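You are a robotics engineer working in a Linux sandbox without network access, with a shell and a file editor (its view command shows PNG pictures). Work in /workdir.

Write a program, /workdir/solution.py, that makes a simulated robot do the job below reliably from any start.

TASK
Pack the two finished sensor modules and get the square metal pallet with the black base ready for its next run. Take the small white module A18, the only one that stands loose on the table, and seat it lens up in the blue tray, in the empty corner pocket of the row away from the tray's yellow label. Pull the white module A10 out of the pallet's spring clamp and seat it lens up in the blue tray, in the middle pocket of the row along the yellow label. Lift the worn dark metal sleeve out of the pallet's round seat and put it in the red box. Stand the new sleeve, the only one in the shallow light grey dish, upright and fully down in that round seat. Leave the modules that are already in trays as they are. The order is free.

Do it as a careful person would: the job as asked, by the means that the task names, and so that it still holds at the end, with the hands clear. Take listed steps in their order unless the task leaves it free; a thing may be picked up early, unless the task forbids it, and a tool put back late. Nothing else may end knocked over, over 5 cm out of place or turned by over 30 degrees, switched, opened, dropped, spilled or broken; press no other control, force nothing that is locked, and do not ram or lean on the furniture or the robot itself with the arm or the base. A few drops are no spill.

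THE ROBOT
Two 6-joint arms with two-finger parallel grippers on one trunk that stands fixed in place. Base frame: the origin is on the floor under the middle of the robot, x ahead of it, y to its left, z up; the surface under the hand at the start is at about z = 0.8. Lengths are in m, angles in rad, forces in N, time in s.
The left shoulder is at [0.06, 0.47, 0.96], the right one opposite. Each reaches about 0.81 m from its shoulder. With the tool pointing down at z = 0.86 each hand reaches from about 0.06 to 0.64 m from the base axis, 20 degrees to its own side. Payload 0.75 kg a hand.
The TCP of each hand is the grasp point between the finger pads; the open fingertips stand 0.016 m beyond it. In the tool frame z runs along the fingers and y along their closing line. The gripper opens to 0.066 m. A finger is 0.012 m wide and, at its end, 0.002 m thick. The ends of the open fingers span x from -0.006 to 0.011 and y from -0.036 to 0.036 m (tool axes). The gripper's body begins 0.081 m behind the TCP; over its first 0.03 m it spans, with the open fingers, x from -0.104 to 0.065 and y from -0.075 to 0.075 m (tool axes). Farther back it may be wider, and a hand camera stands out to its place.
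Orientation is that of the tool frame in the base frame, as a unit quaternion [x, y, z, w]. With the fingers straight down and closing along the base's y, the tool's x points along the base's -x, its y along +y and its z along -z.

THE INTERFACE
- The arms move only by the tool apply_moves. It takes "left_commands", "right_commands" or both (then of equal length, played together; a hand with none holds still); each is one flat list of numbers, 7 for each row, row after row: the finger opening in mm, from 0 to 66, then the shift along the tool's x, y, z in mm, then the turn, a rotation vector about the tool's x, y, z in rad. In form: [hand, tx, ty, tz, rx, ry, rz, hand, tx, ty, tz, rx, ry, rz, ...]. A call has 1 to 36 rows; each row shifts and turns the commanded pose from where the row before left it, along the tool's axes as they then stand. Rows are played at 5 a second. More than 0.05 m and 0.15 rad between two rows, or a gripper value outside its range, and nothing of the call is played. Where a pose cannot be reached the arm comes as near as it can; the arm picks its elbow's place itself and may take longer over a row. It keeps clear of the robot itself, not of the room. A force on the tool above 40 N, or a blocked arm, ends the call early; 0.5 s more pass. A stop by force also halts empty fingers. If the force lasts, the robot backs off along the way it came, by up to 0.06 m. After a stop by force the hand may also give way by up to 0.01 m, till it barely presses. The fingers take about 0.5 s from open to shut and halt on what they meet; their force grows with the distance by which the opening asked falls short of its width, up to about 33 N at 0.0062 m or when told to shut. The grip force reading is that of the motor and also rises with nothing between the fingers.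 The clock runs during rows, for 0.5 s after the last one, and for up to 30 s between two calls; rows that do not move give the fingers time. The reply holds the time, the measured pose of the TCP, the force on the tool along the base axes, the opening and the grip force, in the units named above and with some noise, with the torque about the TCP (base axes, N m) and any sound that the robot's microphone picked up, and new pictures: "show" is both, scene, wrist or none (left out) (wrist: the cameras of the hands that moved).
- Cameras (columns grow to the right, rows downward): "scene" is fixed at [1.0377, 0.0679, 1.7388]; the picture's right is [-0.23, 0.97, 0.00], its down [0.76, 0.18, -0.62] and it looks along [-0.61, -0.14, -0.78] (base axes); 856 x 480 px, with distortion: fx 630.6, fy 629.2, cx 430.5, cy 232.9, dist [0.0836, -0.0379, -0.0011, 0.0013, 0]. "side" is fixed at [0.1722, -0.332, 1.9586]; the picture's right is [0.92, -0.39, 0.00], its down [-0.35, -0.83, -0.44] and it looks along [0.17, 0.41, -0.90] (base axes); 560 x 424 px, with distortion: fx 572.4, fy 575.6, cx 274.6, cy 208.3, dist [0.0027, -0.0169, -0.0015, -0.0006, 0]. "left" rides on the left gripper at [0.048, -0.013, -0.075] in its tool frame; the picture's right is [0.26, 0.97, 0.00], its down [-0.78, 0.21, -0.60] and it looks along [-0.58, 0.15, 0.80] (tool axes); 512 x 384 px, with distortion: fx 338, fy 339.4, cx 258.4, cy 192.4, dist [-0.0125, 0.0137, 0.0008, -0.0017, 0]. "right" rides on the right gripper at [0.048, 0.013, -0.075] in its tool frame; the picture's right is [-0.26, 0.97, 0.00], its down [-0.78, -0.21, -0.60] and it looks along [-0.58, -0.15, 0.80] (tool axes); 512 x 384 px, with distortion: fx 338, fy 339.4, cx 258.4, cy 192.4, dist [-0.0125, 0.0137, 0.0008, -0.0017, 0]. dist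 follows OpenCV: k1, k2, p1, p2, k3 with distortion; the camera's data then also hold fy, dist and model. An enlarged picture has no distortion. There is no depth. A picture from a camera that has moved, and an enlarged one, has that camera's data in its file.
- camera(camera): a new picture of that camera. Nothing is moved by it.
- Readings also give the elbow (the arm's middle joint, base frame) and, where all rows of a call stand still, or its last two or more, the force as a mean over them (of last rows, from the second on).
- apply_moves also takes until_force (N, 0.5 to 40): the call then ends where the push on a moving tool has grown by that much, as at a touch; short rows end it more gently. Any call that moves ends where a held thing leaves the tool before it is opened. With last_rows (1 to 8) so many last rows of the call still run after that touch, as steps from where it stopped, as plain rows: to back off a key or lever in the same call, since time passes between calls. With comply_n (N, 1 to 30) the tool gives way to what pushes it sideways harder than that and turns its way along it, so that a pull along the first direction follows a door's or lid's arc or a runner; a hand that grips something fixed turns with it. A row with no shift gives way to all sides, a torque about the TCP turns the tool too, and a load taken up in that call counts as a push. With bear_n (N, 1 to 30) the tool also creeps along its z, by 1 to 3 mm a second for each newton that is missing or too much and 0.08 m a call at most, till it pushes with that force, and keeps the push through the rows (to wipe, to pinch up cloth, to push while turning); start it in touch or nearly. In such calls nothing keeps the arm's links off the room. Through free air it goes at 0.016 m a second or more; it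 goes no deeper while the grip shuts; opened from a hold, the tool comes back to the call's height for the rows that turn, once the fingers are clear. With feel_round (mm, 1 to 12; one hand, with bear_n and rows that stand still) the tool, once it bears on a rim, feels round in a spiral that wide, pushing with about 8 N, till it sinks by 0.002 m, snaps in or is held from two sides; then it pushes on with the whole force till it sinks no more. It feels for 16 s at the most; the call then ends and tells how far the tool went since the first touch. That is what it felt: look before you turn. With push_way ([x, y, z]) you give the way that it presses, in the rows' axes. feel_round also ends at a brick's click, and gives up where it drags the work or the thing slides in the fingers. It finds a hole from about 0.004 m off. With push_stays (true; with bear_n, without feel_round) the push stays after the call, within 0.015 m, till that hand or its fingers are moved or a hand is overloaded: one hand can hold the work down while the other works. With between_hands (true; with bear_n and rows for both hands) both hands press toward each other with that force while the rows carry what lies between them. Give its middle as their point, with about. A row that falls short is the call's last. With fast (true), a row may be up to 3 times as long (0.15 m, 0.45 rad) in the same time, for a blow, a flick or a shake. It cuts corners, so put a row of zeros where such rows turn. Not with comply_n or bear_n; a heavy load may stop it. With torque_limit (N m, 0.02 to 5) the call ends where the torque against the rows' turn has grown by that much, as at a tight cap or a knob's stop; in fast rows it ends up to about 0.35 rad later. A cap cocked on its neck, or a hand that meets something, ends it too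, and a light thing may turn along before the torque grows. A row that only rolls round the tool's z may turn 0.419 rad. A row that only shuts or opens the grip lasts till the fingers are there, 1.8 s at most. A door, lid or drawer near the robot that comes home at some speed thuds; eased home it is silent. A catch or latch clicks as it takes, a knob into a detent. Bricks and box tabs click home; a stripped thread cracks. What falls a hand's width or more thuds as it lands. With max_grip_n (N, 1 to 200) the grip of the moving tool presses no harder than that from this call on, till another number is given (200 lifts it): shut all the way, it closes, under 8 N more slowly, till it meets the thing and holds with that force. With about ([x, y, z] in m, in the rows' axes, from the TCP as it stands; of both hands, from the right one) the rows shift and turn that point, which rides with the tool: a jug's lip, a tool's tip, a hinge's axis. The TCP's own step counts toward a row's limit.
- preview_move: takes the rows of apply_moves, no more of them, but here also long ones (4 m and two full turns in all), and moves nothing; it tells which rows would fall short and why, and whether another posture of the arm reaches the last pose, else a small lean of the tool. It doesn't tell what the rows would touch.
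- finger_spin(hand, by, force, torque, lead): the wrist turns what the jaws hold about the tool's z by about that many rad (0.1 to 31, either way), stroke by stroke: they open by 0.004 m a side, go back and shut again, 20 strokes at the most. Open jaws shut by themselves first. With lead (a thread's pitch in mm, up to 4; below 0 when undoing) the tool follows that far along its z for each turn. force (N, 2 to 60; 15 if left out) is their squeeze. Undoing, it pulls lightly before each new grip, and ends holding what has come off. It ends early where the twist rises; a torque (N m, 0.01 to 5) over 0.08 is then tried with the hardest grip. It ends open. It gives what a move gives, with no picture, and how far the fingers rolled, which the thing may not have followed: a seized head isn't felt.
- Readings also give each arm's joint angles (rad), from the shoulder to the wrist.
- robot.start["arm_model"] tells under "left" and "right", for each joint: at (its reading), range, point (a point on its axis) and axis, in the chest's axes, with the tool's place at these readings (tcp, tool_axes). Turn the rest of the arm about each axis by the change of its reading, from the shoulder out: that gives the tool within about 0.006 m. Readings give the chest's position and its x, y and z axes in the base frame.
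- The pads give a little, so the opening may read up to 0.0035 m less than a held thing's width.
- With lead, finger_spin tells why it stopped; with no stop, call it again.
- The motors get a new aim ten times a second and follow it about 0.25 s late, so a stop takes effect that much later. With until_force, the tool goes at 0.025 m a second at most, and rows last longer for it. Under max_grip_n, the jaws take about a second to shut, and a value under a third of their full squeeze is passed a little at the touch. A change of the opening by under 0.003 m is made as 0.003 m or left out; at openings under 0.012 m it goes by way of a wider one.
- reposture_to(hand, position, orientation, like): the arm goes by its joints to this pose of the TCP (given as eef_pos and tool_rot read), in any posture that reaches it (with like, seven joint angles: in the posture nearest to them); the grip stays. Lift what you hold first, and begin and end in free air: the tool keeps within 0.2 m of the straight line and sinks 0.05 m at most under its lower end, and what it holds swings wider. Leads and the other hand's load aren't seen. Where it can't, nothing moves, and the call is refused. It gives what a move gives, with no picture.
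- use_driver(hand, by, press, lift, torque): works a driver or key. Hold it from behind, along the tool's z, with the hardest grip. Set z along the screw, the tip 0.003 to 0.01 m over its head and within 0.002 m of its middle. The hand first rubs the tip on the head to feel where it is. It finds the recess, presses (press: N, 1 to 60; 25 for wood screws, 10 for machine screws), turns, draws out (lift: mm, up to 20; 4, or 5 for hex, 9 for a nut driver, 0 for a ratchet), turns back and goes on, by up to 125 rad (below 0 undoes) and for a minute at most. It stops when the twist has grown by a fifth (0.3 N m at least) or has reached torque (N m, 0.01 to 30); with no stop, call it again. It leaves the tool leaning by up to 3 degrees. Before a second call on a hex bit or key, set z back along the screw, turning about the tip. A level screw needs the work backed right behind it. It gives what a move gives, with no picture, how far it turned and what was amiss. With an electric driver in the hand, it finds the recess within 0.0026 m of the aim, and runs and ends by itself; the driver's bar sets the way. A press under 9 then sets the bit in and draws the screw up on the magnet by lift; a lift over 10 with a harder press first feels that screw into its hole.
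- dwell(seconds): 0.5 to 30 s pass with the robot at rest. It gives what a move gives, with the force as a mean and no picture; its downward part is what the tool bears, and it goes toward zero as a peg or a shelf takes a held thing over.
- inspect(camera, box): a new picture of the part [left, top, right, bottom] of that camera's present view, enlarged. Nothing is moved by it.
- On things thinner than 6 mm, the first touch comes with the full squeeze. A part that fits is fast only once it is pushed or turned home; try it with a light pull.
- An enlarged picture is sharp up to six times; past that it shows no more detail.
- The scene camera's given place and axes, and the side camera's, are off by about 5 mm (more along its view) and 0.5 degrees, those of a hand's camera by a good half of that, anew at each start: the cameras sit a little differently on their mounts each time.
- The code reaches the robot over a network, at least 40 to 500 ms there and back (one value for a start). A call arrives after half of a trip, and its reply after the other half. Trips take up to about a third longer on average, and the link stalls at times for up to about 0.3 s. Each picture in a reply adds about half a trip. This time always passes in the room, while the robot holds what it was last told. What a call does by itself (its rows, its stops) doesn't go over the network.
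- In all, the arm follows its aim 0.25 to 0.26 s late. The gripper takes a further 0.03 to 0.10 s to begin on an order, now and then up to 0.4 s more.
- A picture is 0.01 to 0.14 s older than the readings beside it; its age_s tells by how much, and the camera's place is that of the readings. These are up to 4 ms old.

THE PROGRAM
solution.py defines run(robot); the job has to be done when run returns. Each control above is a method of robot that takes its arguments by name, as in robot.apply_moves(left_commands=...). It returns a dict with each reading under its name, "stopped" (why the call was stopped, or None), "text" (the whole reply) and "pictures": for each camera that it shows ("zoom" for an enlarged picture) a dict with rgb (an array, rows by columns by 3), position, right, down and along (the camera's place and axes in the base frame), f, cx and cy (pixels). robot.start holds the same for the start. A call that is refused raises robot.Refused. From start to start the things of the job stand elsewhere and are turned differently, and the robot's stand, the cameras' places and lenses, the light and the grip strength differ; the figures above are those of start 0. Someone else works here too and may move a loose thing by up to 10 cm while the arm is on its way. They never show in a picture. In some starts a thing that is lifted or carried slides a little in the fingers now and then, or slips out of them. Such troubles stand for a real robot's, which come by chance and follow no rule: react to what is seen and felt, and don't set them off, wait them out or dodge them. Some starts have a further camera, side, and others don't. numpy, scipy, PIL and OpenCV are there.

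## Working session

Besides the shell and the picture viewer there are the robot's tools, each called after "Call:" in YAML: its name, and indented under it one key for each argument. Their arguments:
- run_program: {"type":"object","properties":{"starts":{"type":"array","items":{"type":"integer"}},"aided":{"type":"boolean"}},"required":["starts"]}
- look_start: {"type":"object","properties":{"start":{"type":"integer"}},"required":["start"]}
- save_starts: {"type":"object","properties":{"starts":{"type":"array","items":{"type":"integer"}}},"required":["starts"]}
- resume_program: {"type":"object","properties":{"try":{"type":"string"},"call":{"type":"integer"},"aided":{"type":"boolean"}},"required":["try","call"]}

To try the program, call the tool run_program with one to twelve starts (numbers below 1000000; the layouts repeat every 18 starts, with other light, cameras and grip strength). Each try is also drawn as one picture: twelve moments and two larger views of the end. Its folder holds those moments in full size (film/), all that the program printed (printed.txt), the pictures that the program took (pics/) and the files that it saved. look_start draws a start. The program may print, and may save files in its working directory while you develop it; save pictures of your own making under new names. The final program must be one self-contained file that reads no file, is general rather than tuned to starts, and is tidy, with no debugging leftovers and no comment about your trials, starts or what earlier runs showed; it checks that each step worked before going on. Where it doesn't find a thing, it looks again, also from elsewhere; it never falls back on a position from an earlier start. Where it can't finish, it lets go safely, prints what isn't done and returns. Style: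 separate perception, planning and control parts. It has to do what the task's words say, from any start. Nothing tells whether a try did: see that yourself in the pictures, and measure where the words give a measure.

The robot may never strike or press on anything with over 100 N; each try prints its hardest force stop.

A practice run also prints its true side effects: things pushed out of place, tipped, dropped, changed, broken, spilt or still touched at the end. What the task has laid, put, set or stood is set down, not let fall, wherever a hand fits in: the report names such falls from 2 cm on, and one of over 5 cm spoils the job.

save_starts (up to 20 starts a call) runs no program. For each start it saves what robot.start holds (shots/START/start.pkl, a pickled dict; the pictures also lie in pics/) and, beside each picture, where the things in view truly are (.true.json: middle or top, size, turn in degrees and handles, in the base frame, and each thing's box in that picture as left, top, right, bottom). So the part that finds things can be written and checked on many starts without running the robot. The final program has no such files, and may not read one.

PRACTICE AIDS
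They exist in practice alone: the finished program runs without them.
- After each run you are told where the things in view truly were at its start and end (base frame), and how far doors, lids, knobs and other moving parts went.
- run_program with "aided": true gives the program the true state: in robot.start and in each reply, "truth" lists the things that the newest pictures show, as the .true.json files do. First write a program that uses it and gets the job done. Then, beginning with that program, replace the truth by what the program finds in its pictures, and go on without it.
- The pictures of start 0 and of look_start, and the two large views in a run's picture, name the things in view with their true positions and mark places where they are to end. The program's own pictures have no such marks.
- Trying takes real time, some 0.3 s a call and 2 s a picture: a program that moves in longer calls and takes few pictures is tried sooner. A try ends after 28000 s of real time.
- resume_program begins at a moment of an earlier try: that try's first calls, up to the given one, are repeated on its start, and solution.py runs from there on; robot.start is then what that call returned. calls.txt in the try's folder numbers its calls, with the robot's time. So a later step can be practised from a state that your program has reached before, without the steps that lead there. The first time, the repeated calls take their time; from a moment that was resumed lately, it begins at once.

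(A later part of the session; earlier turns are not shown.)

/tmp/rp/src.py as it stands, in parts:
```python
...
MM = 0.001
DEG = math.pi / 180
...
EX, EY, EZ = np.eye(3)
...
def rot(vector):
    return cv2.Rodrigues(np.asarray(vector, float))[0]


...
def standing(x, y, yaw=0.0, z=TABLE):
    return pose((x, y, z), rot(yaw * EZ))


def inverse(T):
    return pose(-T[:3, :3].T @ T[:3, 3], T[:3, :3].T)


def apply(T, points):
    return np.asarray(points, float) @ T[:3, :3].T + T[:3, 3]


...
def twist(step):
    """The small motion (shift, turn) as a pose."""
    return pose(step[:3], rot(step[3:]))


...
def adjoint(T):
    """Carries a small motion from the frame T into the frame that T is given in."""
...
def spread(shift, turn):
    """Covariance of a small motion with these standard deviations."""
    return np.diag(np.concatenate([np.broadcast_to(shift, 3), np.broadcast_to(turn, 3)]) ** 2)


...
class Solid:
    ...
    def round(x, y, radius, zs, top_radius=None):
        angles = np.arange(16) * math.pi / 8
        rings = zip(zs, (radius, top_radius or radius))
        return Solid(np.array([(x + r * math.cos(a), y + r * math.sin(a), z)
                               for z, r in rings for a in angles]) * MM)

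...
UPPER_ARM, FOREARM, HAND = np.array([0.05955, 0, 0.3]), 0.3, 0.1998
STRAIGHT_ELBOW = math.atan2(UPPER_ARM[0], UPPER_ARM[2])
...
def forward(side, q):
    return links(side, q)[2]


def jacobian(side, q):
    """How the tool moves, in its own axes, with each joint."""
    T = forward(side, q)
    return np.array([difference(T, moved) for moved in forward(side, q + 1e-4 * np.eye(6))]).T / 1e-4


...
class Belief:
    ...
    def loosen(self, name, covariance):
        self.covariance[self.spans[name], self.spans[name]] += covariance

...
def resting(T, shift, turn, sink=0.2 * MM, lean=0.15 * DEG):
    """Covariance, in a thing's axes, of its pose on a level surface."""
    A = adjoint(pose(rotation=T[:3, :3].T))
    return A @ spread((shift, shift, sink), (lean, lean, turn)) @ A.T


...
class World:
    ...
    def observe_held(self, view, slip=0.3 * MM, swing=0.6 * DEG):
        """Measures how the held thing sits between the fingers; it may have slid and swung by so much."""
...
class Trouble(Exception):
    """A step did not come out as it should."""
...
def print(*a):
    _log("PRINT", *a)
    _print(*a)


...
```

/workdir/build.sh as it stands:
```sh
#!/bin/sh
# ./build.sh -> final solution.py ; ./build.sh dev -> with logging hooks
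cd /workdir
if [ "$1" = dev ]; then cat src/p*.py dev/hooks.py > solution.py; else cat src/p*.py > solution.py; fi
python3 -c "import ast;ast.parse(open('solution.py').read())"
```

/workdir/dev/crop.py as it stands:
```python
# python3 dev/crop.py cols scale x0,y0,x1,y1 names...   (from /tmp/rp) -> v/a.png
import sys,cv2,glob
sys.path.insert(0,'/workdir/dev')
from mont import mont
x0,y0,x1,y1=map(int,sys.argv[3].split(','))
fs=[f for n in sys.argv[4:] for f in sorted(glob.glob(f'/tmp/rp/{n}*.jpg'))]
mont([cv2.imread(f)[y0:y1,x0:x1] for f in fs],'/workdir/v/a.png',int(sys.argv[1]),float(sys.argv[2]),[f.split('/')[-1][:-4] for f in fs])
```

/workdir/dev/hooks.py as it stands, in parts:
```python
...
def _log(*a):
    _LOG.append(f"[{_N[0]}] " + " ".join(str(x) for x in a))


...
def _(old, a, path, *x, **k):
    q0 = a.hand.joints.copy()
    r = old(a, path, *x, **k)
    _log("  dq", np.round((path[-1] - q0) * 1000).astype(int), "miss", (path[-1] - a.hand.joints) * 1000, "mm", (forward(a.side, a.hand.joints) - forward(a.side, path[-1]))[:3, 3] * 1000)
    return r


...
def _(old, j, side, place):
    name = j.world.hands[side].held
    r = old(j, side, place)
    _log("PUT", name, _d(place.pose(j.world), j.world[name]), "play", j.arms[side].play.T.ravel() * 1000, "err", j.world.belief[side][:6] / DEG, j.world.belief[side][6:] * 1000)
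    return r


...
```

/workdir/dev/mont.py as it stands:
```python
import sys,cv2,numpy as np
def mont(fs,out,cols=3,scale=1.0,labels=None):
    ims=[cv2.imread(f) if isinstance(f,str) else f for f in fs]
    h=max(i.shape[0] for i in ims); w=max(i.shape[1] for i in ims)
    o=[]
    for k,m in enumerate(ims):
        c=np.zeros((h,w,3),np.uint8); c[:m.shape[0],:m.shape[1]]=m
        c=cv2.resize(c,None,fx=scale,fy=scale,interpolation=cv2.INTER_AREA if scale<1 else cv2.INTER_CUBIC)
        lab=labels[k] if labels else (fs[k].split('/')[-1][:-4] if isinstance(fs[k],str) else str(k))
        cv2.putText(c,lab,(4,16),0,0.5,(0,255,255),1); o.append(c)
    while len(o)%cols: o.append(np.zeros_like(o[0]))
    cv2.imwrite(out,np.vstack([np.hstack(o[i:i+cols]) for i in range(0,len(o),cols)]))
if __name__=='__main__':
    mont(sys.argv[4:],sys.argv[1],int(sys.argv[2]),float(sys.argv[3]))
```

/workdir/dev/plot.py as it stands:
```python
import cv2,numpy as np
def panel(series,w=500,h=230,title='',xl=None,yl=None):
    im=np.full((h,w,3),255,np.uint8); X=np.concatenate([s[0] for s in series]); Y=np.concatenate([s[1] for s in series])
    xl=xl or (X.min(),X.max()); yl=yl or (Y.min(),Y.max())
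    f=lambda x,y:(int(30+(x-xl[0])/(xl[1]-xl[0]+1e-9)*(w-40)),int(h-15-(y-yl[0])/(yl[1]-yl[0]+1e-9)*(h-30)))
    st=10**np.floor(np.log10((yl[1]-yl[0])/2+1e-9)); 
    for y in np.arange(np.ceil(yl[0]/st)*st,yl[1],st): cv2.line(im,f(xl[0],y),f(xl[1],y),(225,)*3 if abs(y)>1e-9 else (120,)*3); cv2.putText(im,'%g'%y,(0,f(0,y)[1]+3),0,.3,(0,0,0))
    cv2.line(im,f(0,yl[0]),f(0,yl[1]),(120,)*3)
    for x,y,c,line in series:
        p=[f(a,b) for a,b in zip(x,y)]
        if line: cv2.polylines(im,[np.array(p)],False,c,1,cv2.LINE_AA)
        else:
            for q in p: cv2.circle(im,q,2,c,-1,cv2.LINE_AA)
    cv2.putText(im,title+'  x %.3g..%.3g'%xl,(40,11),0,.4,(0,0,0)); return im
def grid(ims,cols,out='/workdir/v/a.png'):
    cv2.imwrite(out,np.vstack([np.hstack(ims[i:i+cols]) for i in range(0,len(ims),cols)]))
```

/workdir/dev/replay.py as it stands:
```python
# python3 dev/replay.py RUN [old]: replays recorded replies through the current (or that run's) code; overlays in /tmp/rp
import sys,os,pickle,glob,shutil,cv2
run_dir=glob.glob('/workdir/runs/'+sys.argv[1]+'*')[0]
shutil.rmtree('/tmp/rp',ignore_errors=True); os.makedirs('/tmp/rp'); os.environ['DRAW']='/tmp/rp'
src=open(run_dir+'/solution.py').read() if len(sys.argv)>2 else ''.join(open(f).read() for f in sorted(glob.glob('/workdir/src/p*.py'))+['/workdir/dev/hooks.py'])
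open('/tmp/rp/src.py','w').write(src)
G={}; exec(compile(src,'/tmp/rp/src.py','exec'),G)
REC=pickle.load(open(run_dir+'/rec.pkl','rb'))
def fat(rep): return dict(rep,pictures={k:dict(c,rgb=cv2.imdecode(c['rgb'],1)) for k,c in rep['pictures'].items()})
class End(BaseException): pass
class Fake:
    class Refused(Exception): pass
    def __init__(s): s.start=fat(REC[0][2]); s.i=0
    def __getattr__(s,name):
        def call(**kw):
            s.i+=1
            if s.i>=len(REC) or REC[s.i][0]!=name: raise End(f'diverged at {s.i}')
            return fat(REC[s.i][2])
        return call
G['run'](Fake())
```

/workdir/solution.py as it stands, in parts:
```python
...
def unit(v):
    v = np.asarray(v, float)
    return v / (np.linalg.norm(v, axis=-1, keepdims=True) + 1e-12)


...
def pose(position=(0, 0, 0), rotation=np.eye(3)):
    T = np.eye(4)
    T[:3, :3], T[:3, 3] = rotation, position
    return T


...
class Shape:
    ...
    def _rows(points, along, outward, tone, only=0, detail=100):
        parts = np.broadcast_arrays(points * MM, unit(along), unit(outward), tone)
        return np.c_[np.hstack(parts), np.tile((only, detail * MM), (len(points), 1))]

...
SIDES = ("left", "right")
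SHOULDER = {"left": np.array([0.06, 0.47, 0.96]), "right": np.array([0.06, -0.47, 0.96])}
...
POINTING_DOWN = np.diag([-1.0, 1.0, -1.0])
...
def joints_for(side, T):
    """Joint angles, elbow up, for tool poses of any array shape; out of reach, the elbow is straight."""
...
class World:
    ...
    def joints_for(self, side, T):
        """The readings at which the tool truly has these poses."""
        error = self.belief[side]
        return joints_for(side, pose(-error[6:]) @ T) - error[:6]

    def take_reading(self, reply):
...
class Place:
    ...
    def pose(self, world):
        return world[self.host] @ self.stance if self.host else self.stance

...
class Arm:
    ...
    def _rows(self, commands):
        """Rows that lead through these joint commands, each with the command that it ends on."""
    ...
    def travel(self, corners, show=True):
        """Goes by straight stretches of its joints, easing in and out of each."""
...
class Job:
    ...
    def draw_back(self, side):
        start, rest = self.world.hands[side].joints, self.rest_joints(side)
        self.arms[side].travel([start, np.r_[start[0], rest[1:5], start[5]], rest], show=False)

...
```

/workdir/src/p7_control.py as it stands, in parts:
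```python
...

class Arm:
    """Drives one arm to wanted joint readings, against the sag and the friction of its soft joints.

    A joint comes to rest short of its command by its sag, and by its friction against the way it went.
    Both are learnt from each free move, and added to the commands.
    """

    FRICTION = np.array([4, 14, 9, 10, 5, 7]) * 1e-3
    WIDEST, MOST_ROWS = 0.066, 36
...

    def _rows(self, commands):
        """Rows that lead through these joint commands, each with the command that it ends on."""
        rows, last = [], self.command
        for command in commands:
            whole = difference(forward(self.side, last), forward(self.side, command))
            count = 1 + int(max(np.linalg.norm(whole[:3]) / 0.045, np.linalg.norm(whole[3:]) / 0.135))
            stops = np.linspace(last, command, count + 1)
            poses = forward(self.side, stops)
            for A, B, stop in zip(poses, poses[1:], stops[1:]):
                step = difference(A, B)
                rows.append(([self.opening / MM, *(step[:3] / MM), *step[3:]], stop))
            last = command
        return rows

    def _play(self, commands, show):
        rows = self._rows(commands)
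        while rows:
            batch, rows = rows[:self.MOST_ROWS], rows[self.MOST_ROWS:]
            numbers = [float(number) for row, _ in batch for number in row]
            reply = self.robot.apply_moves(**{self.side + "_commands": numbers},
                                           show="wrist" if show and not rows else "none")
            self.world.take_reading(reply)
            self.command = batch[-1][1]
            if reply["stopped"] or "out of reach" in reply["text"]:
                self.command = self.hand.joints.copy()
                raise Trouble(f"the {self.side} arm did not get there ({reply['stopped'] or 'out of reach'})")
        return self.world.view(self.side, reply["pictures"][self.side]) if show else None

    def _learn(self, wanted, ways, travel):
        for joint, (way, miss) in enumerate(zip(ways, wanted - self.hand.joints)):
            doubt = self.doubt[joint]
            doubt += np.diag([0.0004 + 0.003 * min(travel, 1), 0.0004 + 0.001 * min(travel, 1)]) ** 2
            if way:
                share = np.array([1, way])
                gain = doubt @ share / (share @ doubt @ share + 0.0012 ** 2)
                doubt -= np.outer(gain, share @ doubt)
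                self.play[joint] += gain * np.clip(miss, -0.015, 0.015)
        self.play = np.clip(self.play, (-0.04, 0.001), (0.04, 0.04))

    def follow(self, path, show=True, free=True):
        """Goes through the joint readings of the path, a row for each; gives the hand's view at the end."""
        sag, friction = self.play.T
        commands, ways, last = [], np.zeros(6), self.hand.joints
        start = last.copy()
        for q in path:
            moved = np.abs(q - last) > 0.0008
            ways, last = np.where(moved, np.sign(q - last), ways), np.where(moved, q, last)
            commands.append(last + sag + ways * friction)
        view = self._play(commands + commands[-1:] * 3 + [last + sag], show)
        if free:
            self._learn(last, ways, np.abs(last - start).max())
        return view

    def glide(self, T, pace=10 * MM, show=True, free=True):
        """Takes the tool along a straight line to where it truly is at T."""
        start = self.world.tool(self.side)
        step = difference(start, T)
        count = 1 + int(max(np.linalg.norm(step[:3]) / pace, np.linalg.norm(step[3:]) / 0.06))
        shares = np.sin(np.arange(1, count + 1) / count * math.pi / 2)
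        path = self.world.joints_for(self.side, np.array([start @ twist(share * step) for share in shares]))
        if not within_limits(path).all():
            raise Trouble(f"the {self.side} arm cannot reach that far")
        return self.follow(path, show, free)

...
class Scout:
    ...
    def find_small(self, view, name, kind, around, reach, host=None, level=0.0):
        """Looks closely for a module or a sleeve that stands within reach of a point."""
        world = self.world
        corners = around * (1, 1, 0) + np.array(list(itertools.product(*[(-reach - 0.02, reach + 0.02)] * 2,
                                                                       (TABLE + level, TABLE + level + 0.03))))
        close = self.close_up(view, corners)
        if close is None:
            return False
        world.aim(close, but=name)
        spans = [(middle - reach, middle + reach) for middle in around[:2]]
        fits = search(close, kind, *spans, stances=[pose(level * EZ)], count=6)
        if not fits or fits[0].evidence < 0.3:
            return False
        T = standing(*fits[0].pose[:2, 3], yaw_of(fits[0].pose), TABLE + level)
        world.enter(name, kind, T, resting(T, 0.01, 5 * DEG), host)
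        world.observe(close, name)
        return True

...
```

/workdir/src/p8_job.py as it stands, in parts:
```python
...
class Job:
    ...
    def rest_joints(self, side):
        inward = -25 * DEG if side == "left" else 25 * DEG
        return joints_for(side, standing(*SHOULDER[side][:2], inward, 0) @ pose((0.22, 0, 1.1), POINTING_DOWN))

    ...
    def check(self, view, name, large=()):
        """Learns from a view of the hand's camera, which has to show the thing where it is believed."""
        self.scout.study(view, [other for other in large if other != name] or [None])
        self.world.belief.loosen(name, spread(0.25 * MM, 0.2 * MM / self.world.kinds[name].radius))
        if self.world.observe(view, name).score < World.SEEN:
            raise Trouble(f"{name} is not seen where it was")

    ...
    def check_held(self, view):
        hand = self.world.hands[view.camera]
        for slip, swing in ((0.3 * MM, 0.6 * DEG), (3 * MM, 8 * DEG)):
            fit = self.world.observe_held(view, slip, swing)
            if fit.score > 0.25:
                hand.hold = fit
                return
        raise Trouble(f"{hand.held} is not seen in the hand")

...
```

```bash
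cd /workdir/dev && cat > x1d.py <<'E'
from lib import *
np.set_printoptions(precision=2)
for run in ('008_start12','008_start2'):
  D=pickle.load(open(f'../runs/{run}/x1.pkl','rb'))
  for b in (0,2):
    d=D[b*108:(b+1)*108]; side=d[0]['side']
    U=np.array([e['u'] for e in d])*1000; Q=np.array([e['q'] for e in d])*1000; E=U-Q
    q=d[0]['u']; T=forward(side,q); A=rot(-q[0]*EZ)@T[:3,:3]; J=jacobian(side,q); J=np.vstack([A@J[:3],A@J[3:]])
    C=E@J.T; dQ=Q[3::3]-Q[2:-1:3]; dU=np.diff(U[::3],axis=0); S=np.sign(dQ)*np.minimum(np.abs(dQ)/3,1)
    for lab,Cj in (('first',C[3::3]),('last',C[5::3])):
        X=np.c_[np.ones(35),S[:,[0,3,5]]]
        o=[]
        for k in (1,3,5):
            c=np.linalg.lstsq(X,Cj[:,k],rcond=None)[0]; o.append('%d: %s sd %.2f'%(k,c,(Cj[:,k]-X@c).std()))
        print(run,b,lab,' | '.join(o))
    if run=='008_start12' and b==2:
        for k in range(35): print(np.round(dU[k]).astype(int),'dU cart',np.round(dU[k]@J.T,0),'lat',C[3+3*k:6+3*k,1],'rx',C[3+3*k:6+3*k,3],'rz',C[3+3*k:6+3*k,5])
E
python3 x1d.py
```

```text
008_start12 0 first 1: [-0.55  1.07  0.66  0.03] sd 0.66 | 3: [-3.83  1.12  2.65  0.33] sd 2.41 | 5: [-1.6   2.33 -0.38 -3.36] sd 2.94
008_start12 0 last 1: [-0.6   0.64  0.42  0.06] sd 0.54 | 3: [-4.2   0.43  1.72  0.38] sd 2.42 | 5: [-1.47  1.84 -0.33 -2.42] sd 2.72
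008_start12 2 first 1: [-0.29  1.02  0.46 -0.31] sd 0.45 | 3: [-11.83   1.47   1.95   0.35] sd 2.19 | 5: [ 0.92  3.   -1.33 -3.73] sd 2.58
008_start12 2 last 1: [-0.27  0.72  0.28 -0.37] sd 0.47 | 3: [-11.71   1.36   0.97  -0.12] sd 1.78 | 5: [ 0.91  1.9  -0.8  -2.57] sd 2.72
[-40 -10 -20 -10 -10  -2] dU cart [  8. -15.   9. -10. -40. -35.] lat [-1.08 -0.38 -0.33] rx [-14.62 -12.   -11.92] rz [-2.02 -2.24 -2.15]
[-28  40 -12  38  20  -5] dU cart [  0.  -2. -10.  36.  48. -34.] lat [0.19 0.19 0.04] rx [-7.29 -9.18 -9.34] rz [0.33 2.01 1.7 ]
[  0 -20   0   0 -10  -5] dU cart [  2.  -0.   7.  -0. -30.   5.] lat [-0.24 -0.27 -0.02] rx [-11.75 -11.78 -12.3 ] rz [-4.13 -4.21 -2.95]
[ 0  2  0  0  5 -5] dU cart [-1.  0. -1. -0.  7.  5.] lat [0.08 0.08 0.08] rx [-12.21 -12.21 -12.21] rz [0.41 0.41 0.41]
[ 40 -20   0   0  -2 -20] dU cart [ -0.  13.   7.  -1. -23.  60.] lat [1.22 0.88 0.81] rx [-10.96  -9.13  -9.21] rz [7.68 4.99 4.85]
[ 5  5 10  0  5 40] dU cart [ -4.   2.  -5.   1.  21. -35.] lat [0.59 0.5  0.45] rx [-9.31 -9.41 -9.54] rz [-2.58 -2.76 -2.86]
[ 20   2   5   0 -20  10] dU cart [  2.   6.  -2.   0. -13.   9.] lat [0.76 0.6  0.62] rx [-9.32 -9.48 -9.48] rz [2.67 2.35 2.44]
[ -5   2  10  -5 -20 -20] dU cart [ 1. -3. -4. -5. -9. 16.] lat [-1.21 -1.14 -1.11] rx [-14.18 -14.1  -14.06] rz [1.81 2.01 2.05]
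[-40 -10  20  -5  10 -40] dU cart [ -8. -14.  -3.  -6.  19.   2.] lat [-1.51 -1.14 -1.05] rx [-14.89 -12.25 -12.14] rz [3.86 2.58 2.79]
[  2 -40 -20  10  40   2] dU cart [ -3.   3.  19.  10. -20.  -2.] lat [0.64 0.6  0.56] rx [-5.7  -5.76 -7.25] rz [0.38 0.23 1.47]
[-22   2   2   0   5 -20] dU cart [-1. -7. -1. -0.  8. -2.] lat [-0.51 -0.4  -0.23] rx [-11.43 -11.34 -11.08] rz [1.14 1.29 1.56]
[  0 -13  20  -5  20  -2] dU cart [-10.  -1.  -2.  -5.  27.   4.] lat [-0.31 -0.36 -0.26] rx [-10.51 -10.6  -11.88] rz [2.85 2.7  4.12]
[  0   0  40 -20  -5  10] dU cart [-10.  -4. -12. -19.  35.  -4.] lat [-0.89 -0.71 -0.83] rx [-17.61 -17.35 -17.53] rz [-2.56 -2.26 -2.43]
[  2  10  10  10   2 -15] dU cart [-3.  3. -6.  9. 22. 15.] lat [0.85 0.8  0.79] rx [-12.11 -12.17 -12.2 ] rz [6.   5.88 5.9 ]
[ -2 -10  -2 -10 -20  10] dU cart [  4.  -3.   4. -10. -32. -10.] lat [-0.26  0.13  0.08] rx [-14.69 -12.88 -12.93] rz [-3.19  1.37  1.33]
[ 0  0  2 20 -2 -2] dU cart [-0.  4. -0. 19. -0. -4.] lat [ 1.06 -0.23 -0.28] rx [-2.69 -9.34 -9.43] rz [-0.07  2.02  1.99]
[10  0 20  2 -5 40] dU cart [ -5.   4.  -6.   3.  16. -31.] lat [0.6  0.47 0.38] rx [-10.07 -10.26 -10.37] rz [-2.66 -2.87 -3.05]
[  5  20   3   3 -40  10] dU cart [  7.   2.  -7.   3. -17.  -7.] lat [0.57 0.27 0.09] rx [-11.95 -11.47 -11.71] rz [-2.09 -3.44 -3.74]
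[-15   2 -40   0  10 -20] dU cart [ 10.  -5.  11.  -0. -29.   5.] lat [-1.24 -0.31 -0.3 ] rx [-11.31 -11.92 -11.93] rz [2.63 1.14 1.18]
[ 20 -20 -10   0 -40  -5] dU cart [ 10.   6.  10.  -0. -70.  24.] lat [0.83 0.74 0.64] rx [-9.75 -9.86 -9.18] rz [8.55 8.38 7.51]
[-10  -2  -2  -2  -2 -33] dU cart [ 1. -4.  1. -3. -7. 23.] lat [-0.42 -0.37 -0.26] rx [-14.43 -14.37 -14.25] rz [6.01 6.11 6.34]
[ 10  10 -10 -10   2   5] dU cart [ 3.  1. -0. -9.  2.  8.] lat [ 0.07 -0.27 -0.3 ] rx [-10.52 -10.17 -10.21] rz [4.03 4.6  4.59]
[-20 -10   5  12  -6  -5] dU cart [ -0.  -4.   2.  11. -11. -19.] lat [-1.03 -1.02 -1.02] rx [-11.75 -11.75 -11.72] rz [-0.2  -0.17 -0.16]
[ 10   5 -10 -10  10   5] dU cart [ 1.  1.  1. -9.  5.  8.] lat [-0.34 -0.33 -0.29] rx [-14.1  -14.11 -12.63] rz [1.46 1.46 0.23]
[ -5  40  20  10 -10  40] dU cart [ -3.   0. -19.  10.  51. -48.] lat [-0.55 -0.73 -0.69] rx [-8.8  -9.09 -9.03] rz [-6.4  -2.73 -2.68]
[ -2   5 -40 -10   0   2] dU cart [ 12.  -3.  10. -10. -35.  -1.] lat [-1.88 -1.66 -1.61] rx [-12.43 -12.14 -12.07] rz [1.68 2.08 2.16]
[40  5  2 -5  0  5] dU cart [-1. 12. -2. -5.  7. 36.] lat [ 0.14 -0.02 -0.02] rx [-13.34 -11.98 -11.99] rz [3.77 2.14 2.15]
[-10 -40  40  -5   2   2] dU cart [-13.  -4.   1.  -5.   2. -11.] lat [-2.42 -1.97 -1.99] rx [-13.27 -12.69 -12.73] rz [-3.   -2.15 -2.15]
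[-33  -5  -5 -10  10  40] dU cart [ -0. -13.   3.  -8.   1. -70.] lat [-2.09 -1.85 -1.78] rx [-17.82 -17.53 -17.42] rz [-6.45 -6.01 -5.86]
[  2  10 -10  10  -5   2] dU cart [ 4.  3. -0. 10. -5. -3.] lat [0.36 0.45 0.27] rx [ -9.94  -9.81 -10.06] rz [-2.36 -2.19 -2.51]
[ -2 -10   2   2  -7   5] dU cart [  1.  -0.   3.   2. -15.  -8.] lat [-0.99 -0.98 -0.94] rx [-13.01 -13.07 -13.  ] rz [-3.76 -0.73 -0.68]
[  0   5   5 -20  40 -40] dU cart [ -9.  -4.  -3. -20.  49.  47.] lat [-1.22 -1.12 -1.32] rx [-15.3  -15.19 -15.46] rz [6.69 6.82 6.48]
[  0 -10   2  10 -40  40] dU cart [  7.   2.   3.  10. -47. -44.] lat [-0.45 -0.53 -0.59] rx [-10.81 -10.91 -11.69] rz [-8.1  -8.25 -7.68]
[  2  -5  -2 -20  10 -40] dU cart [ -2.  -3.   2. -20.   2.  48.] lat [-0.76 -0.1  -0.06] rx [-15.24 -11.4  -11.35] rz [8.68 2.31 2.4 ]
[ -2   0  40  -2 -10  10] dU cart [ -9.  -1. -12.  -2.  30. -12.] lat [-1.16 -1.15 -1.19] rx [-13.27 -13.25 -13.3 ] rz [-2.16 -2.11 -2.18]
008_start2 0 first 1: [ 0.92  1.33  0.29 -0.35] sd 0.73 | 3: [ 3.24  1.86  2.34 -0.27] sd 2.55 | 5: [-0.55  2.59 -0.78 -1.78] sd 2.36
008_start2 0 last 1: [ 0.83  0.91  0.11 -0.28] sd 0.71 | 3: [3.08 1.55 1.61 0.18] sd 2.27 | 5: [-0.59  1.83 -0.95 -1.04] sd 2.45
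008_start2 2 first 1: [-0.62  1.01  0.36  0.03] sd 0.86 | 3: [-10.97   0.6    1.87   0.24] sd 2.25 | 5: [-0.11  3.96 -0.98 -2.86] sd 2.64
008_start2 2 last 1: [-0.6   0.69  0.25 -0.01] sd 0.84 | 3: [-11.07   0.55   1.06   0.37] sd 2.39 | 5: [ 0.    2.99 -0.9  -2.28] sd 2.79
```

```bash
cd /workdir
cat > dev/x1.py <<'E'

def run(robot):
    import pickle,time
    job=Job(robot); rng=np.random.default_rng(1); out=[]
    for side in SIDES: job.draw_back(side)
    def tilt(P,side,t):
        o=unit((np.array(P)-SHOULDER[side])*(1,1,0)); return pose(P,rot(t*np.cross(o,EZ))@POINTING_DOWN)
    for side,P,t in (('left',(0.40,0.25,0.97),0),('left',(0.66,0.15,0.99),.5),('right',(0.33,-0.3,0.97),0)):
        a=job.arms[side]; T=tilt(P,side,t); q0=joints_for(side,T); print(q0)
        if side=='right':
            r=robot.reposture_to(hand=side,position=list(P),orientation=Rotation.from_matrix(T[:3,:3]).as_quat().tolist()); job.world.take_reading(r); a.command=q0; print(r['text'][-300:],(q0-a.hand.joints)*1000)
        else: a.travel([a.hand.joints,q0],show=False)
        for k in range(36):
            u=q0+np.clip(a.command-q0+rng.choice([-1,1],6)*rng.choice([2,5,10,20,40],6)*1e-3*(1,2,1.5,1,1,1),-.06,.06)
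            for j in range(3):
                w=np.eye(6)[5]*.025
                rows=a._rows([u] if j!=1 else [u+w,u-w,u]); r=robot.apply_moves(**{side+'_commands':[float(n) for row,_ in rows for n in row]}); a.command=u; job.world.take_reading(r)
                if 'out of' in r['text']: print('OUT',k,u)
                out.append(dict(side=side,P=P,k=k,j=j,u=u,q=a.hand.joints.copy(),t=r['time'],F=r[side+'_wrist_force'],M=r[side+'_torque'],rows=len(rows)))
    pickle.dump(out,open('x1.pkl','wb'))
E
cat src/p*.py dev/x1.py > solution.py
```

```text
(no output)
```

Call:
run_program:
  starts: [12]
  aided: true

```text
start 12: the program ran to its end; ended at 395 s after 330 calls; force stops 0; side effects: none; picture: runs/009_start12/film.png
truly, at the start (base frame, m): sensor module middle [0.411, 0.008, 0.814], turned 11.0 degrees; blue module tray back right pocket top [0.316, -0.124, 0.805], turned -90.0 degrees; sensor module middle [0.249, 0.126, 0.872], turned -90.0 degrees; blue module tray front middle pocket top [0.262, -0.07, 0.805], turned -90.0 degrees; worn lens sleeve middle [0.3, 0.142, 0.858], turned -90.0 degrees; red reject box middle [0.389, 0.359, 0.817], turned 4.0 degrees; lens sleeve middle [0.474, 0.185, 0.815], turned -90.0 degrees; round pallet seat top [0.3, 0.142, 0.847], turned -90.0 degrees; pressure knob middle [0.535, 0.37, 0.866], turned to 0.0 degrees (shut -90.0, open 45.0); sensor module middle [0.316, -0.016, 0.819], turned -90.0 degrees; blue module tray middle [0.289, -0.07, 0.807], turned -90.0 degrees; nest jaw middle [0.259, 0.095, 0.852], slid to 0.0004 (shut 0.0, open 0.006); air valve lever middle [0.535, 0.471, 0.865], turned to 0.0 degrees (shut 0.0, open 90.0); sleeve dish middle [0.474, 0.185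, 0.808], turned -86.0 degrees; workpiece pallet middle [0.279, 0.13, 0.835], turned -90.0 degrees; hex key middle [0.579, 0.17, 0.802], turned -78.0 degrees
truly, at the end (base frame, m): sensor module middle [0.411, 0.008, 0.814], turned 11.0 degrees; blue module tray back right pocket top [0.316, -0.124, 0.805], turned -90.0 degrees; sensor module middle [0.249, 0.126, 0.872], turned -90.0 degrees; blue module tray front middle pocket top [0.262, -0.07, 0.805], turned -90.0 degrees; worn lens sleeve middle [0.3, 0.142, 0.858], turned -90.0 degrees; red reject box middle [0.389, 0.359, 0.817], turned 4.0 degrees; lens sleeve middle [0.474, 0.185, 0.815], turned -90.0 degrees; round pallet seat top [0.3, 0.142, 0.847], turned -90.0 degrees; sensor module middle [0.477, -0.323, 0.819], turned -89.0 degrees; hex key middle [0.579, 0.17, 0.802], turned -78.0 degrees; sensor module middle [0.476, -0.269, 0.819], turned -89.0 degrees; sensor module middle [0.478, -0.377, 0.819], turned -89.0 degrees; black module tray middle [0.504, -0.322, 0.807], turned -89.0 degrees; sensor module middle [0.53, -0.267, 0.819], turned -89.0 degrees; trim dial middle [0.5, -0.468, 0.849], turned to 0.0 degrees (shut -90.0, open 90.0); sleeve dish middle [0.474, 0.185, 0.808], turned -86.0 degrees
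truly, parts that move: pressure knob turns from -90 (shut) to 45 (open) degrees: 0 at the start, 0 to 0 on the way, 0 at the end; nest jaw slides from 0 (shut) to 6 (open) mm: 0.4 at the start, 0.4 to 0.4 on the way, 0.4 at the end; air valve lever turns from 0 (shut) to 90 (open) degrees: 0 at the start, 0 to 0 on the way, 0 at the end; pallet stopper slides from 0 (shut) to 12 (open) mm: -0 at the start, -0 to -0 on the way, -0 at the end; trim dial turns from -90 (shut) to 90 (open) degrees: 0 at the start, 0 to 0 on the way, 0 at the end
[-0.57430483  0.18676932  1.63300889  0.          1.32181444 -0.57430483]
[-4.89957326e-01  1.03684685e+00  1.95952837e-01  9.19976519e-17
  1.40879297e+00 -4.89957326e-01]
[ 0.56192156 -0.08385962  1.97382653  0.          1.25162574  0.56192156]
 0.6, 6.8]
right_torque: [-0.16, 0.34, 0.01]
right_opening: 0.066
right_gripper_force: 0.0
right_joint angles: [0.559, -0.084, 0.0, 1.967, 0.002, 1.262, 0.553]
right_elbow: [0.089, -0.4519, 1.264]
chest position: [0.0001, -0.0001, 0.96]
chest axes: [[1.0, 0.0, 0.0], [0.0, 1.0, 0.0], [0.0, 0.0, 1.0]] [  3.28424783  -0.34260266   6.09595061  -1.78264573 -10.57066415
   8.92156226]
```

```bash
cd /workdir/dev && sed -i "s/('008_start12','008_start2')/('009_start12',)/; s/for b in (0,2)/for b in (0,1,2)/" x1c.py x1d.py && python3 x1c.py | cut -d'|' -f1 && python3 x1d.py
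```

```text
009_start12 0 mean [ 1.23 -5.78  1.66 -4.15 -1.46  6.47] sd [ 2.14 12.7   5.67  2.51  3.79  3.51]
    first 0 17 [0.77 2.61] sd 1.5 
    first 1 12 [-6.68 18.47] sd 2.1 
    first 2 18 [1.15 7.24] sd 3.1 
    first 3 24 [-3.67  3.05] sd 2.0 
    first 4 27 [-1.07  3.98] sd 3.2 
    first 5 23 [3.52 2.08] sd 3.6 
    last 0 17 [1.35 0.78] sd 1.2 
    last 1 12 [-7.34 15.06] sd 2.0 
    last 2 18 [1.42 3.39] sd 2.5 
    last 3 24 [-4.82  1.08] sd 1.7 
    last 4 27 [-1.39  1.14] sd 2.8 
    last 5 23 [ 7.88 -0.28] sd 2.7 
009_start12 1 mean [ -0.06   3.72 -41.1   -3.85  20.98  15.06] sd [ 2.11 23.13 45.4   2.44 23.86  3.29]
    first 0 26 [0.42 2.53] sd 1.5 
    first 1 34 [ 5.16 -0.88] sd 28.1 
    first 2 33 [-42.99 -12.27] sd 41.9 
    first 3 21 [-3.81  0.9 ] sd 2.7 
    first 4 33 [22.54 -4.05] sd 23.6 
    first 5 24 [12.21  1.67] sd 3.3 
    last 0 26 [0.45 1.4 ] sd 1.0 
    last 1 34 [2.91 2.2 ] sd 23.1 
    last 2 33 [-44.14   3.04] sd 49.4 
    last 3 21 [-3.28 -0.29] sd 2.0 
    last 4 33 [21.61 -0.84] sd 24.8 
    last 5 24 [15.72 -0.38] sd 2.3 
009_start12 2 mean [  0.57 -19.7   -5.2    0.2   -1.62   4.37] sd [ 1.92 11.57  6.35  2.7   3.27  3.72]
    first 0 21 [0.43 2.26] sd 2.5 
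    first 1 few [-32.79   4.85 -34.54 -31.32   0.54 -29.69   2.49   0.54 -33.42 -32.85 -31.49] [-1.  1. -1. -1.  1. -1.  1.  1. -1. -1. -1.]
    first 2 15 [-5.45 10.04] sd 2.6 
    first 3 20 [0.62 2.6 ] sd 2.9 
    first 4 19 [-2.37  4.76] sd 2.4 
    first 5 29 [0.5  2.02] sd 3.0 
    last 0 21 [ 0.33 -0.13] sd 1.6 
    last 1 few [-28.07  -0.28 -27.58 -29.84  -2.11 -28.09  -4.13  -3.75 -26.98 -26.01 -29.03] [-1.  1. -1. -1.  1. -1.  1.  1. -1. -1. -1.]
    last 2 15 [-5.67  5.56] sd 2.1 
    last 3 20 [0.4  0.32] sd 2.1 
    last 4 19 [-1.63  1.82] sd 1.9 
    last 5 29 [ 5.49 -0.32] sd 3.1 
009_start12 0 first 1: [-0.16  1.31  0.61 -0.05] sd 0.64 | 3: [-3.61  0.75  2.67  0.25] sd 1.88 | 5: [-0.96  3.33 -0.75 -2.4 ] sd 2.85
009_start12 0 last 1: [-0.22  0.37  0.15  0.15] sd 0.47 | 3: [-4.55  0.02  0.79  0.14] sd 1.75 | 5: [-4.7   0.62 -0.34  0.53] sd 2.24
009_start12 1 first 1: [-0.67  1.77  0.18  0.07] sd 0.65 | 3: [ 2.27 -0.08  1.15  1.31] sd 2.15 | 5: [-12.17   3.14   0.34  -1.19] sd 2.56
009_start12 1 last 1: [-0.61  0.96 -0.01  0.02] sd 0.60 | 3: [ 4.07 -0.1   0.09  0.17] sd 2.17 | 5: [-15.15   1.29  -0.38   0.38] sd 2.07
009_start12 2 first 1: [ 0.24  1.03  0.25 -0.14] sd 0.52 | 3: [0.15 0.66 2.44 0.82] sd 2.43 | 5: [ 0.21  3.49 -1.35 -3.52] sd 2.76
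009_start12 2 last 1: [ 0.24  0.09 -0.03 -0.08] sd 0.42 | 3: [ 0.44  0.56 -0.02 -0.16] sd 1.99 | 5: [-4.83  0.7  -0.41 -0.27] sd 2.17
```

```bash
cd /workdir && python3 - <<'E'
p='/workdir/src/p7_control.py'
s=open(p).read()
a=s.index('class Arm:'); b=s.index('    def _rows(')
s=s[:a]+'''class Play:
    """Learns how far short of their commands the soft joints of an arm come to rest.

    A Kalman filter over: the error of the commanded pose as it is kept track of (6), the sag of each
    joint (6), its friction against the way it went (6), and how the shoulder's two grow with the reach.
    """

    def __init__(self, side):
        self.side = side
        self.state = np.r_[np.zeros(6), (0, -5, -1, 0, 0, 0), (1.5, 17, 6, 1.5, 2.5, 2), -20, 25] * 1e-3
        self.covariance = np.diag(np.r_[np.zeros(6), (1, 6, 4, 1.5, 3, 1.5), (0.7, 4, 2, 0.7, 1, 1), 25, 20] * 1e-3) ** 2

    def lose_track(self, q, shift, turn):
        A = adjoint(forward(self.side, q))
        self.covariance[:6], self.covariance[:, :6] = 0, 0
        self.covariance[:6, :6] = A @ spread(shift, turn) @ A.T

    def _terms(self, q, ways):
        reach = np.linalg.norm((apply(forward(self.side, q), -HAND * EZ) - SHOULDER[self.side])[:2])
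        return np.c_[np.eye(6), np.diag(ways), np.outer(np.eye(6)[1], (reach - 0.4) * np.array([1, ways[1]]))]

    def command_for(self, q, ways):
        return q + self._terms(q, ways) @ self.state[6:]

    def learn(self, q, miss, ways, travel):
        """Takes in how far the joints missed; gives the correction of the commanded pose."""
        drift = (0.15 + min(travel, 1)) * np.array([0.5, 2.5, 1.5, 0.5, 1, 0.5]) * 1e-3
        self.covariance += np.diag(np.r_[np.zeros(6), drift, drift, 0, 0] ** 2)
        to_joints = np.linalg.inv(jacobian(self.side, q))
        H = np.c_[-to_joints @ adjoint(inverse(forward(self.side, q))), self._terms(q, ways)]
        noise = to_joints @ spread(0.4 * MM, 0.003) @ to_joints.T
        noise += np.diag(np.where(ways, np.array([0.7, 2, 1.5, 1, 1, 1]) * 1e-3, self.state[12:18] + 0.002) ** 2)
        gain = self.covariance @ H.T @ np.linalg.inv(H @ self.covariance @ H.T + noise)
        self.covariance -= gain @ H @ self.covariance
        self.state += gain @ miss
        self.state[12:18] = np.maximum(self.state[12:18], 0)
        correction, self.state[:6] = twist(self.state[:6]), 0
        return correction


class Arm:
    """Drives one arm to wanted joint readings."""

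    WIDEST, MOST_ROWS = 0.066, 36

    def __init__(self, robot, world, side):
        self.robot, self.world, self.side, self.hand = robot, world, side, world.hands[side]
        self.command, self.opening = self.hand.joints.copy(), self.WIDEST
        self.play = Play(side)
        self.play.lose_track(self.command, 8 * MM, 0.025)

'''+s[b:]
s=s.replace('''                self.command = self.hand.joints.copy()
''','''                self.command = self.hand.joints.copy()
                self.play.lose_track(self.command, 5 * MM, 0.015)
''')
a=s.index('    def _learn('); b=s.index('    def glide(')
s=s[:a]+'''    def follow(self, path, show=True, free=True):
        """Goes through the joint readings of the path, a row for each; gives the hand's view at the end."""
        start = last = self.hand.joints
        commands, ways = [], np.zeros(6)
        for q in path:
            moved = np.abs(q - last) > 0.0008
            ways, last = np.where(moved, np.sign(q - last), ways), np.where(moved, q, last)
            commands.append(self.play.command_for(last, ways))
        view = self._play(commands + commands[-1:] * 5 + [self.play.command_for(last, 0.3 * ways)], show)
        if free:
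            correction = self.play.learn(last, last - self.hand.joints, ways, np.abs(last - start).max())
            self.command = joints_for(self.side, correction @ forward(self.side, self.command))
        return view

'''+s[b:]
s=s.replace("fits[0].evidence < 0.3:","fits[0].evidence < 0.22:")
open(p,'w').write(s)

p='/workdir/src/p8_job.py'
s=open(p).read()
s=s.replace('''        return joints_for(side, standing(*SHOULDER[side][:2], inward, 0) @ pose((0.22, 0, 1.1), POINTING_DOWN))''','''        return joints_for(side, standing(*SHOULDER[side][:2], inward, 0) @ standing(0.22, 0, inward, 1.1)
                          @ pose(rotation=POINTING_DOWN))''')
s=s.replace('''        self.world.belief.loosen(name, spread(0.25 * MM, 0.2 * MM / self.world.kinds[name].radius))''','''        self.world.belief.loosen(name, resting(self.world[name], 0.25 * MM, 0.2 * MM / self.world.kinds[name].radius))''')
s=s.replace('''        for slip, swing in ((0.3 * MM, 0.6 * DEG), (3 * MM, 8 * DEG)):
            fit = self.world.observe_held(view, slip, swing)
            if fit.score > 0.25:
                hand.hold = fit
                return
        raise Trouble(f"{hand.held} is not seen in the hand")''','''        if hand.opening < 4 * MM:
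            raise Trouble(f"{hand.held} has left the hand")
        fit = self.world.observe_held(view, 0.3 * MM, 0.6 * DEG)
        if fit.score < 0.85 * hand.hold.score or not hand.hold.score:
            slid = self.world.observe_held(view, 3 * MM, 8 * DEG)
            fit = slid if slid.evidence > fit.evidence + 0.06 else fit
        if fit.score > 0.1:
            hand.hold = fit''')
open(p,'w').write(s)
p='/workdir/dev/hooks.py'
s=open(p).read()
s=s.replace('j.arms[side].play.T.ravel() * 1000','j.arms[side].play.state[6:] * 1000')
s=s.replace('''_log("  dq", np.round''','''_log("  bend %.2f dq" % (path[-1][2] - STRAIGHT_ELBOW), np.round''')
open(p,'w').write(s)
E
./build.sh dev
```

```text
(no output)
```

Call:
run_program:
  starts: [12,7]
  aided: true

```text
start 12: the program ran to its end; ended at 379 s after 101 calls; force stops 0; side effects: none; picture: runs/010_start12/film.png
truly, at the start (base frame, m): sensor module middle [0.411, 0.008, 0.814], turned 11.0 degrees; blue module tray back right pocket top [0.316, -0.124, 0.805], turned -90.0 degrees; sensor module middle [0.249, 0.126, 0.872], turned -90.0 degrees; blue module tray front middle pocket top [0.262, -0.07, 0.805], turned -90.0 degrees; worn lens sleeve middle [0.3, 0.142, 0.858], turned -90.0 degrees; red reject box middle [0.389, 0.359, 0.817], turned 4.0 degrees; lens sleeve middle [0.474, 0.185, 0.815], turned -90.0 degrees; round pallet seat top [0.3, 0.142, 0.847], turned -90.0 degrees; pressure knob middle [0.535, 0.37, 0.866], turned to 0.0 degrees (shut -90.0, open 45.0); sensor module middle [0.316, -0.016, 0.819], turned -90.0 degrees; blue module tray middle [0.289, -0.07, 0.807], turned -90.0 degrees; nest jaw middle [0.259, 0.095, 0.852], slid to 0.0004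 (shut 0.0, open 0.006); air valve lever middle [0.535, 0.471, 0.865], turned to 0.0 degrees (shut 0.0, open 90.0); sleeve dish middle [0.474, 0.185, 0.808], turned -86.0 degrees; workpiece pallet middle [0.279, 0.13, 0.835], turned -90.0 degrees; hex key middle [0.579, 0.17, 0.802], turned -78.0 degrees
truly, at the end (base frame, m): sensor module middle [0.317, -0.124, 0.819], turned -90.0 degrees; blue module tray back right pocket top [0.316, -0.124, 0.805], turned -90.0 degrees; sensor module middle [0.262, -0.071, 0.82], turned 90.0 degrees; blue module tray front middle pocket top [0.262, -0.07, 0.805], turned -90.0 degrees; worn lens sleeve middle [0.379, 0.356, 0.815], turned -55.0 degrees; red reject box middle [0.389, 0.359, 0.817], turned 4.0 degrees; lens sleeve middle [0.284, 0.143, 0.857], turned -99.0 degrees; round pallet seat top [0.3, 0.142, 0.847], turned -90.0 degrees; nest jaw middle [0.259, 0.095, 0.852], slid to -0.0 (shut 0.0, open 0.006); workpiece pallet middle [0.279, 0.13, 0.835], turned -90.0 degrees; sensor module middle [0.316, -0.016, 0.819], turned -90.0 degrees; sleeve dish middle [0.474, 0.185, 0.808], turned -86.0 degrees; blue module tray middle [0.289, -0.07, 0.807], turned -90.0 degrees; hex key middle [0.579, 0.17, 0.802], turned -78.0 degrees; pressure knob middle [0.535, 0.37, 0.866], turned to 0.0 degrees (shut -90.0, open 45.0); trim dial middle [0.5, -0.468, 0.849], turned to 0.0 degrees (shut -90.0, open 90.0)
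truly, parts that move: pressure knob turns from -90 (shut) to 45 (open) degrees: 0 at the start, 0 to 0 on the way, 0 at the end; nest jaw slides from 0 (shut) to 6 (open) mm: 0.4 at the start, -0 to 0.6 on the way, -0 at the end; air valve lever turns from 0 (shut) to 90 (open) degrees: 0 at the start, 0 to 0 on the way, 0 at the end; trim dial turns from -90 (shut) to 90 (open) degrees: 0 at the start, 0 to 0 on the way, 0 at the end; alcohol dispenser dish slides from 0 (shut) to 5 (open) mm: -0 at the start, -0 to -0 on the way, -0 at the end
er
    self.put(grasp.side, place)
    ~~~~~~~~^^^^^^^^^^^^^^^^^^^
  File "solution.py", line 1791, in <lambda>
    setattr(cls, name, lambda *a, **k: f(old, *a, **k))
                                       ~^^^^^^^^^^^^^^
  File "solution.py", line 1855, in _
    r = old(j, side, place)
  File "solution.py", line 1711, in put
    self.check(view, name, [place.host] if place.host else [])
    ~~~~~~~~~~^^^^^^^^^^^^^^^^^^^^^^^^^^^^^^^^^^^^^^^^^^^^^^^^
  File "solution.py", line 1642, in check
    raise Trouble(f"{name} is not seen where it was")
<run_path>.Trouble: new is not seen where it was

start 7: the program ran to its end; ended at 99 s after 22 calls; force stops 0; side effects: none; picture: runs/010_start7/film.png
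truly, at the start (base frame, m): sensor module middle [0.602, 0.033, 0.814], turned -109.0 degrees; blue module tray back right pocket top [0.522, -0.124, 0.805], turned -90.0 degrees; sensor module middle [0.455, 0.126, 0.872], turned -90.0 degrees; blue module tray front middle pocket top [0.468, -0.07, 0.805], turned -90.0 degrees; worn lens sleeve middle [0.506, 0.142, 0.858], turned -90.0 degrees; red reject box middle [0.379, 0.405, 0.817], turned 142.0 degrees; lens sleeve middle [0.68, 0.185, 0.815], turned -90.0 degrees; round pallet seat top [0.506, 0.142, 0.847], turned -90.0 degrees; nest jaw middle [0.465, 0.095, 0.852], slid to 0.0004 (shut 0.0, open 0.006); blue module tray middle [0.495, -0.07, 0.807], turned -90.0 degrees; sensor module middle [0.522, -0.016, 0.819], turned -90.0 degrees; workpiece pallet middle [0.485, 0.13, 0.835], turned -90.0 degrees; pressure knob middle [0.635, 0.37, 0.866], turned to 0.0 degrees (shut -90.0, open 45.0); air valve lever middle [0.635, 0.471, 0.865], turned to 0.0 degrees (shut 0.0, open 90.0); sleeve dish middle [0.68, 0.185, 0.808], turned -86.0 degrees
truly, at the end (base frame, m): sensor module middle [0.602, 0.033, 0.814], turned -109.0 degrees; blue module tray back right pocket top [0.522, -0.124, 0.805], turned -90.0 degrees; sensor module middle [0.455, 0.126, 0.872], turned -90.0 degrees; blue module tray front middle pocket top [0.468, -0.07, 0.805], turned -90.0 degrees; worn lens sleeve middle [0.506, 0.142, 0.858], turned -90.0 degrees; red reject box middle [0.379, 0.405, 0.817], turned 142.0 degrees; lens sleeve middle [0.68, 0.185, 0.815], turned -90.0 degrees; round pallet seat top [0.506, 0.142, 0.847], turned -90.0 degrees; nest jaw middle [0.465, 0.095, 0.852], slid to 0.0004 (shut 0.0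, open 0.006); workpiece pallet middle [0.485, 0.13, 0.835], turned -90.0 degrees; sensor module middle [0.522, -0.016, 0.819], turned -90.0 degrees; sleeve dish middle [0.68, 0.185, 0.808], turned -86.0 degrees; blue module tray middle [0.495, -0.07, 0.807], turned -90.0 degrees; pressure knob middle [0.635, 0.37, 0.866], turned to 0.0 degrees (shut -90.0, open 45.0); hex key middle [0.785, 0.17, 0.802], turned -78.0 degrees; air valve lever middle [0.635, 0.471, 0.865], turned to 0.0 degrees (shut 0.0, open 90.0)
truly, parts that move: nest jaw slides from 0 (shut) to 6 (open) mm: 0.4 at the start, 0.4 to 0.4 on the way, 0.4 at the end; pressure knob turns from -90 (shut) to 45 (open) degrees: 0 at the start, 0 to 0 on the way, 0 at the end; air valve lever turns from 0 (shut) to 90 (open) degrees: 0 at the start, 0 to 0 on the way, 0 at the end; trim dial turns from -90 (shut) to 90 (open) degrees: 0 at the start, 0 to 0 on the way, 0 at the end
ls, name, lambda *a, **k: f(old, *a, **k))
                                       ~^^^^^^^^^^^^^^
  File "solution.py", line 1847, in _
    r = old(j, *a, **k)
  File "solution.py", line 1647, in steer
    check(self.arms[side].glide(wanted(), free=free))
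    ~~~~~^^^^^^^^^^^^^^^^^^^^^^^^^^^^^^^^^^^^^^^^^^^^
  File "solution.py", line 1663, in check
    self.check(view, name, [host] if host else [])
    ~~~~~~~~~~^^^^^^^^^^^^^^^^^^^^^^^^^^^^^^^^^^^^
  File "solution.py", line 1642, in check
    raise Trouble(f"{name} is not seen where it was")
<run_path>.Trouble: worn is not seen where it was
```

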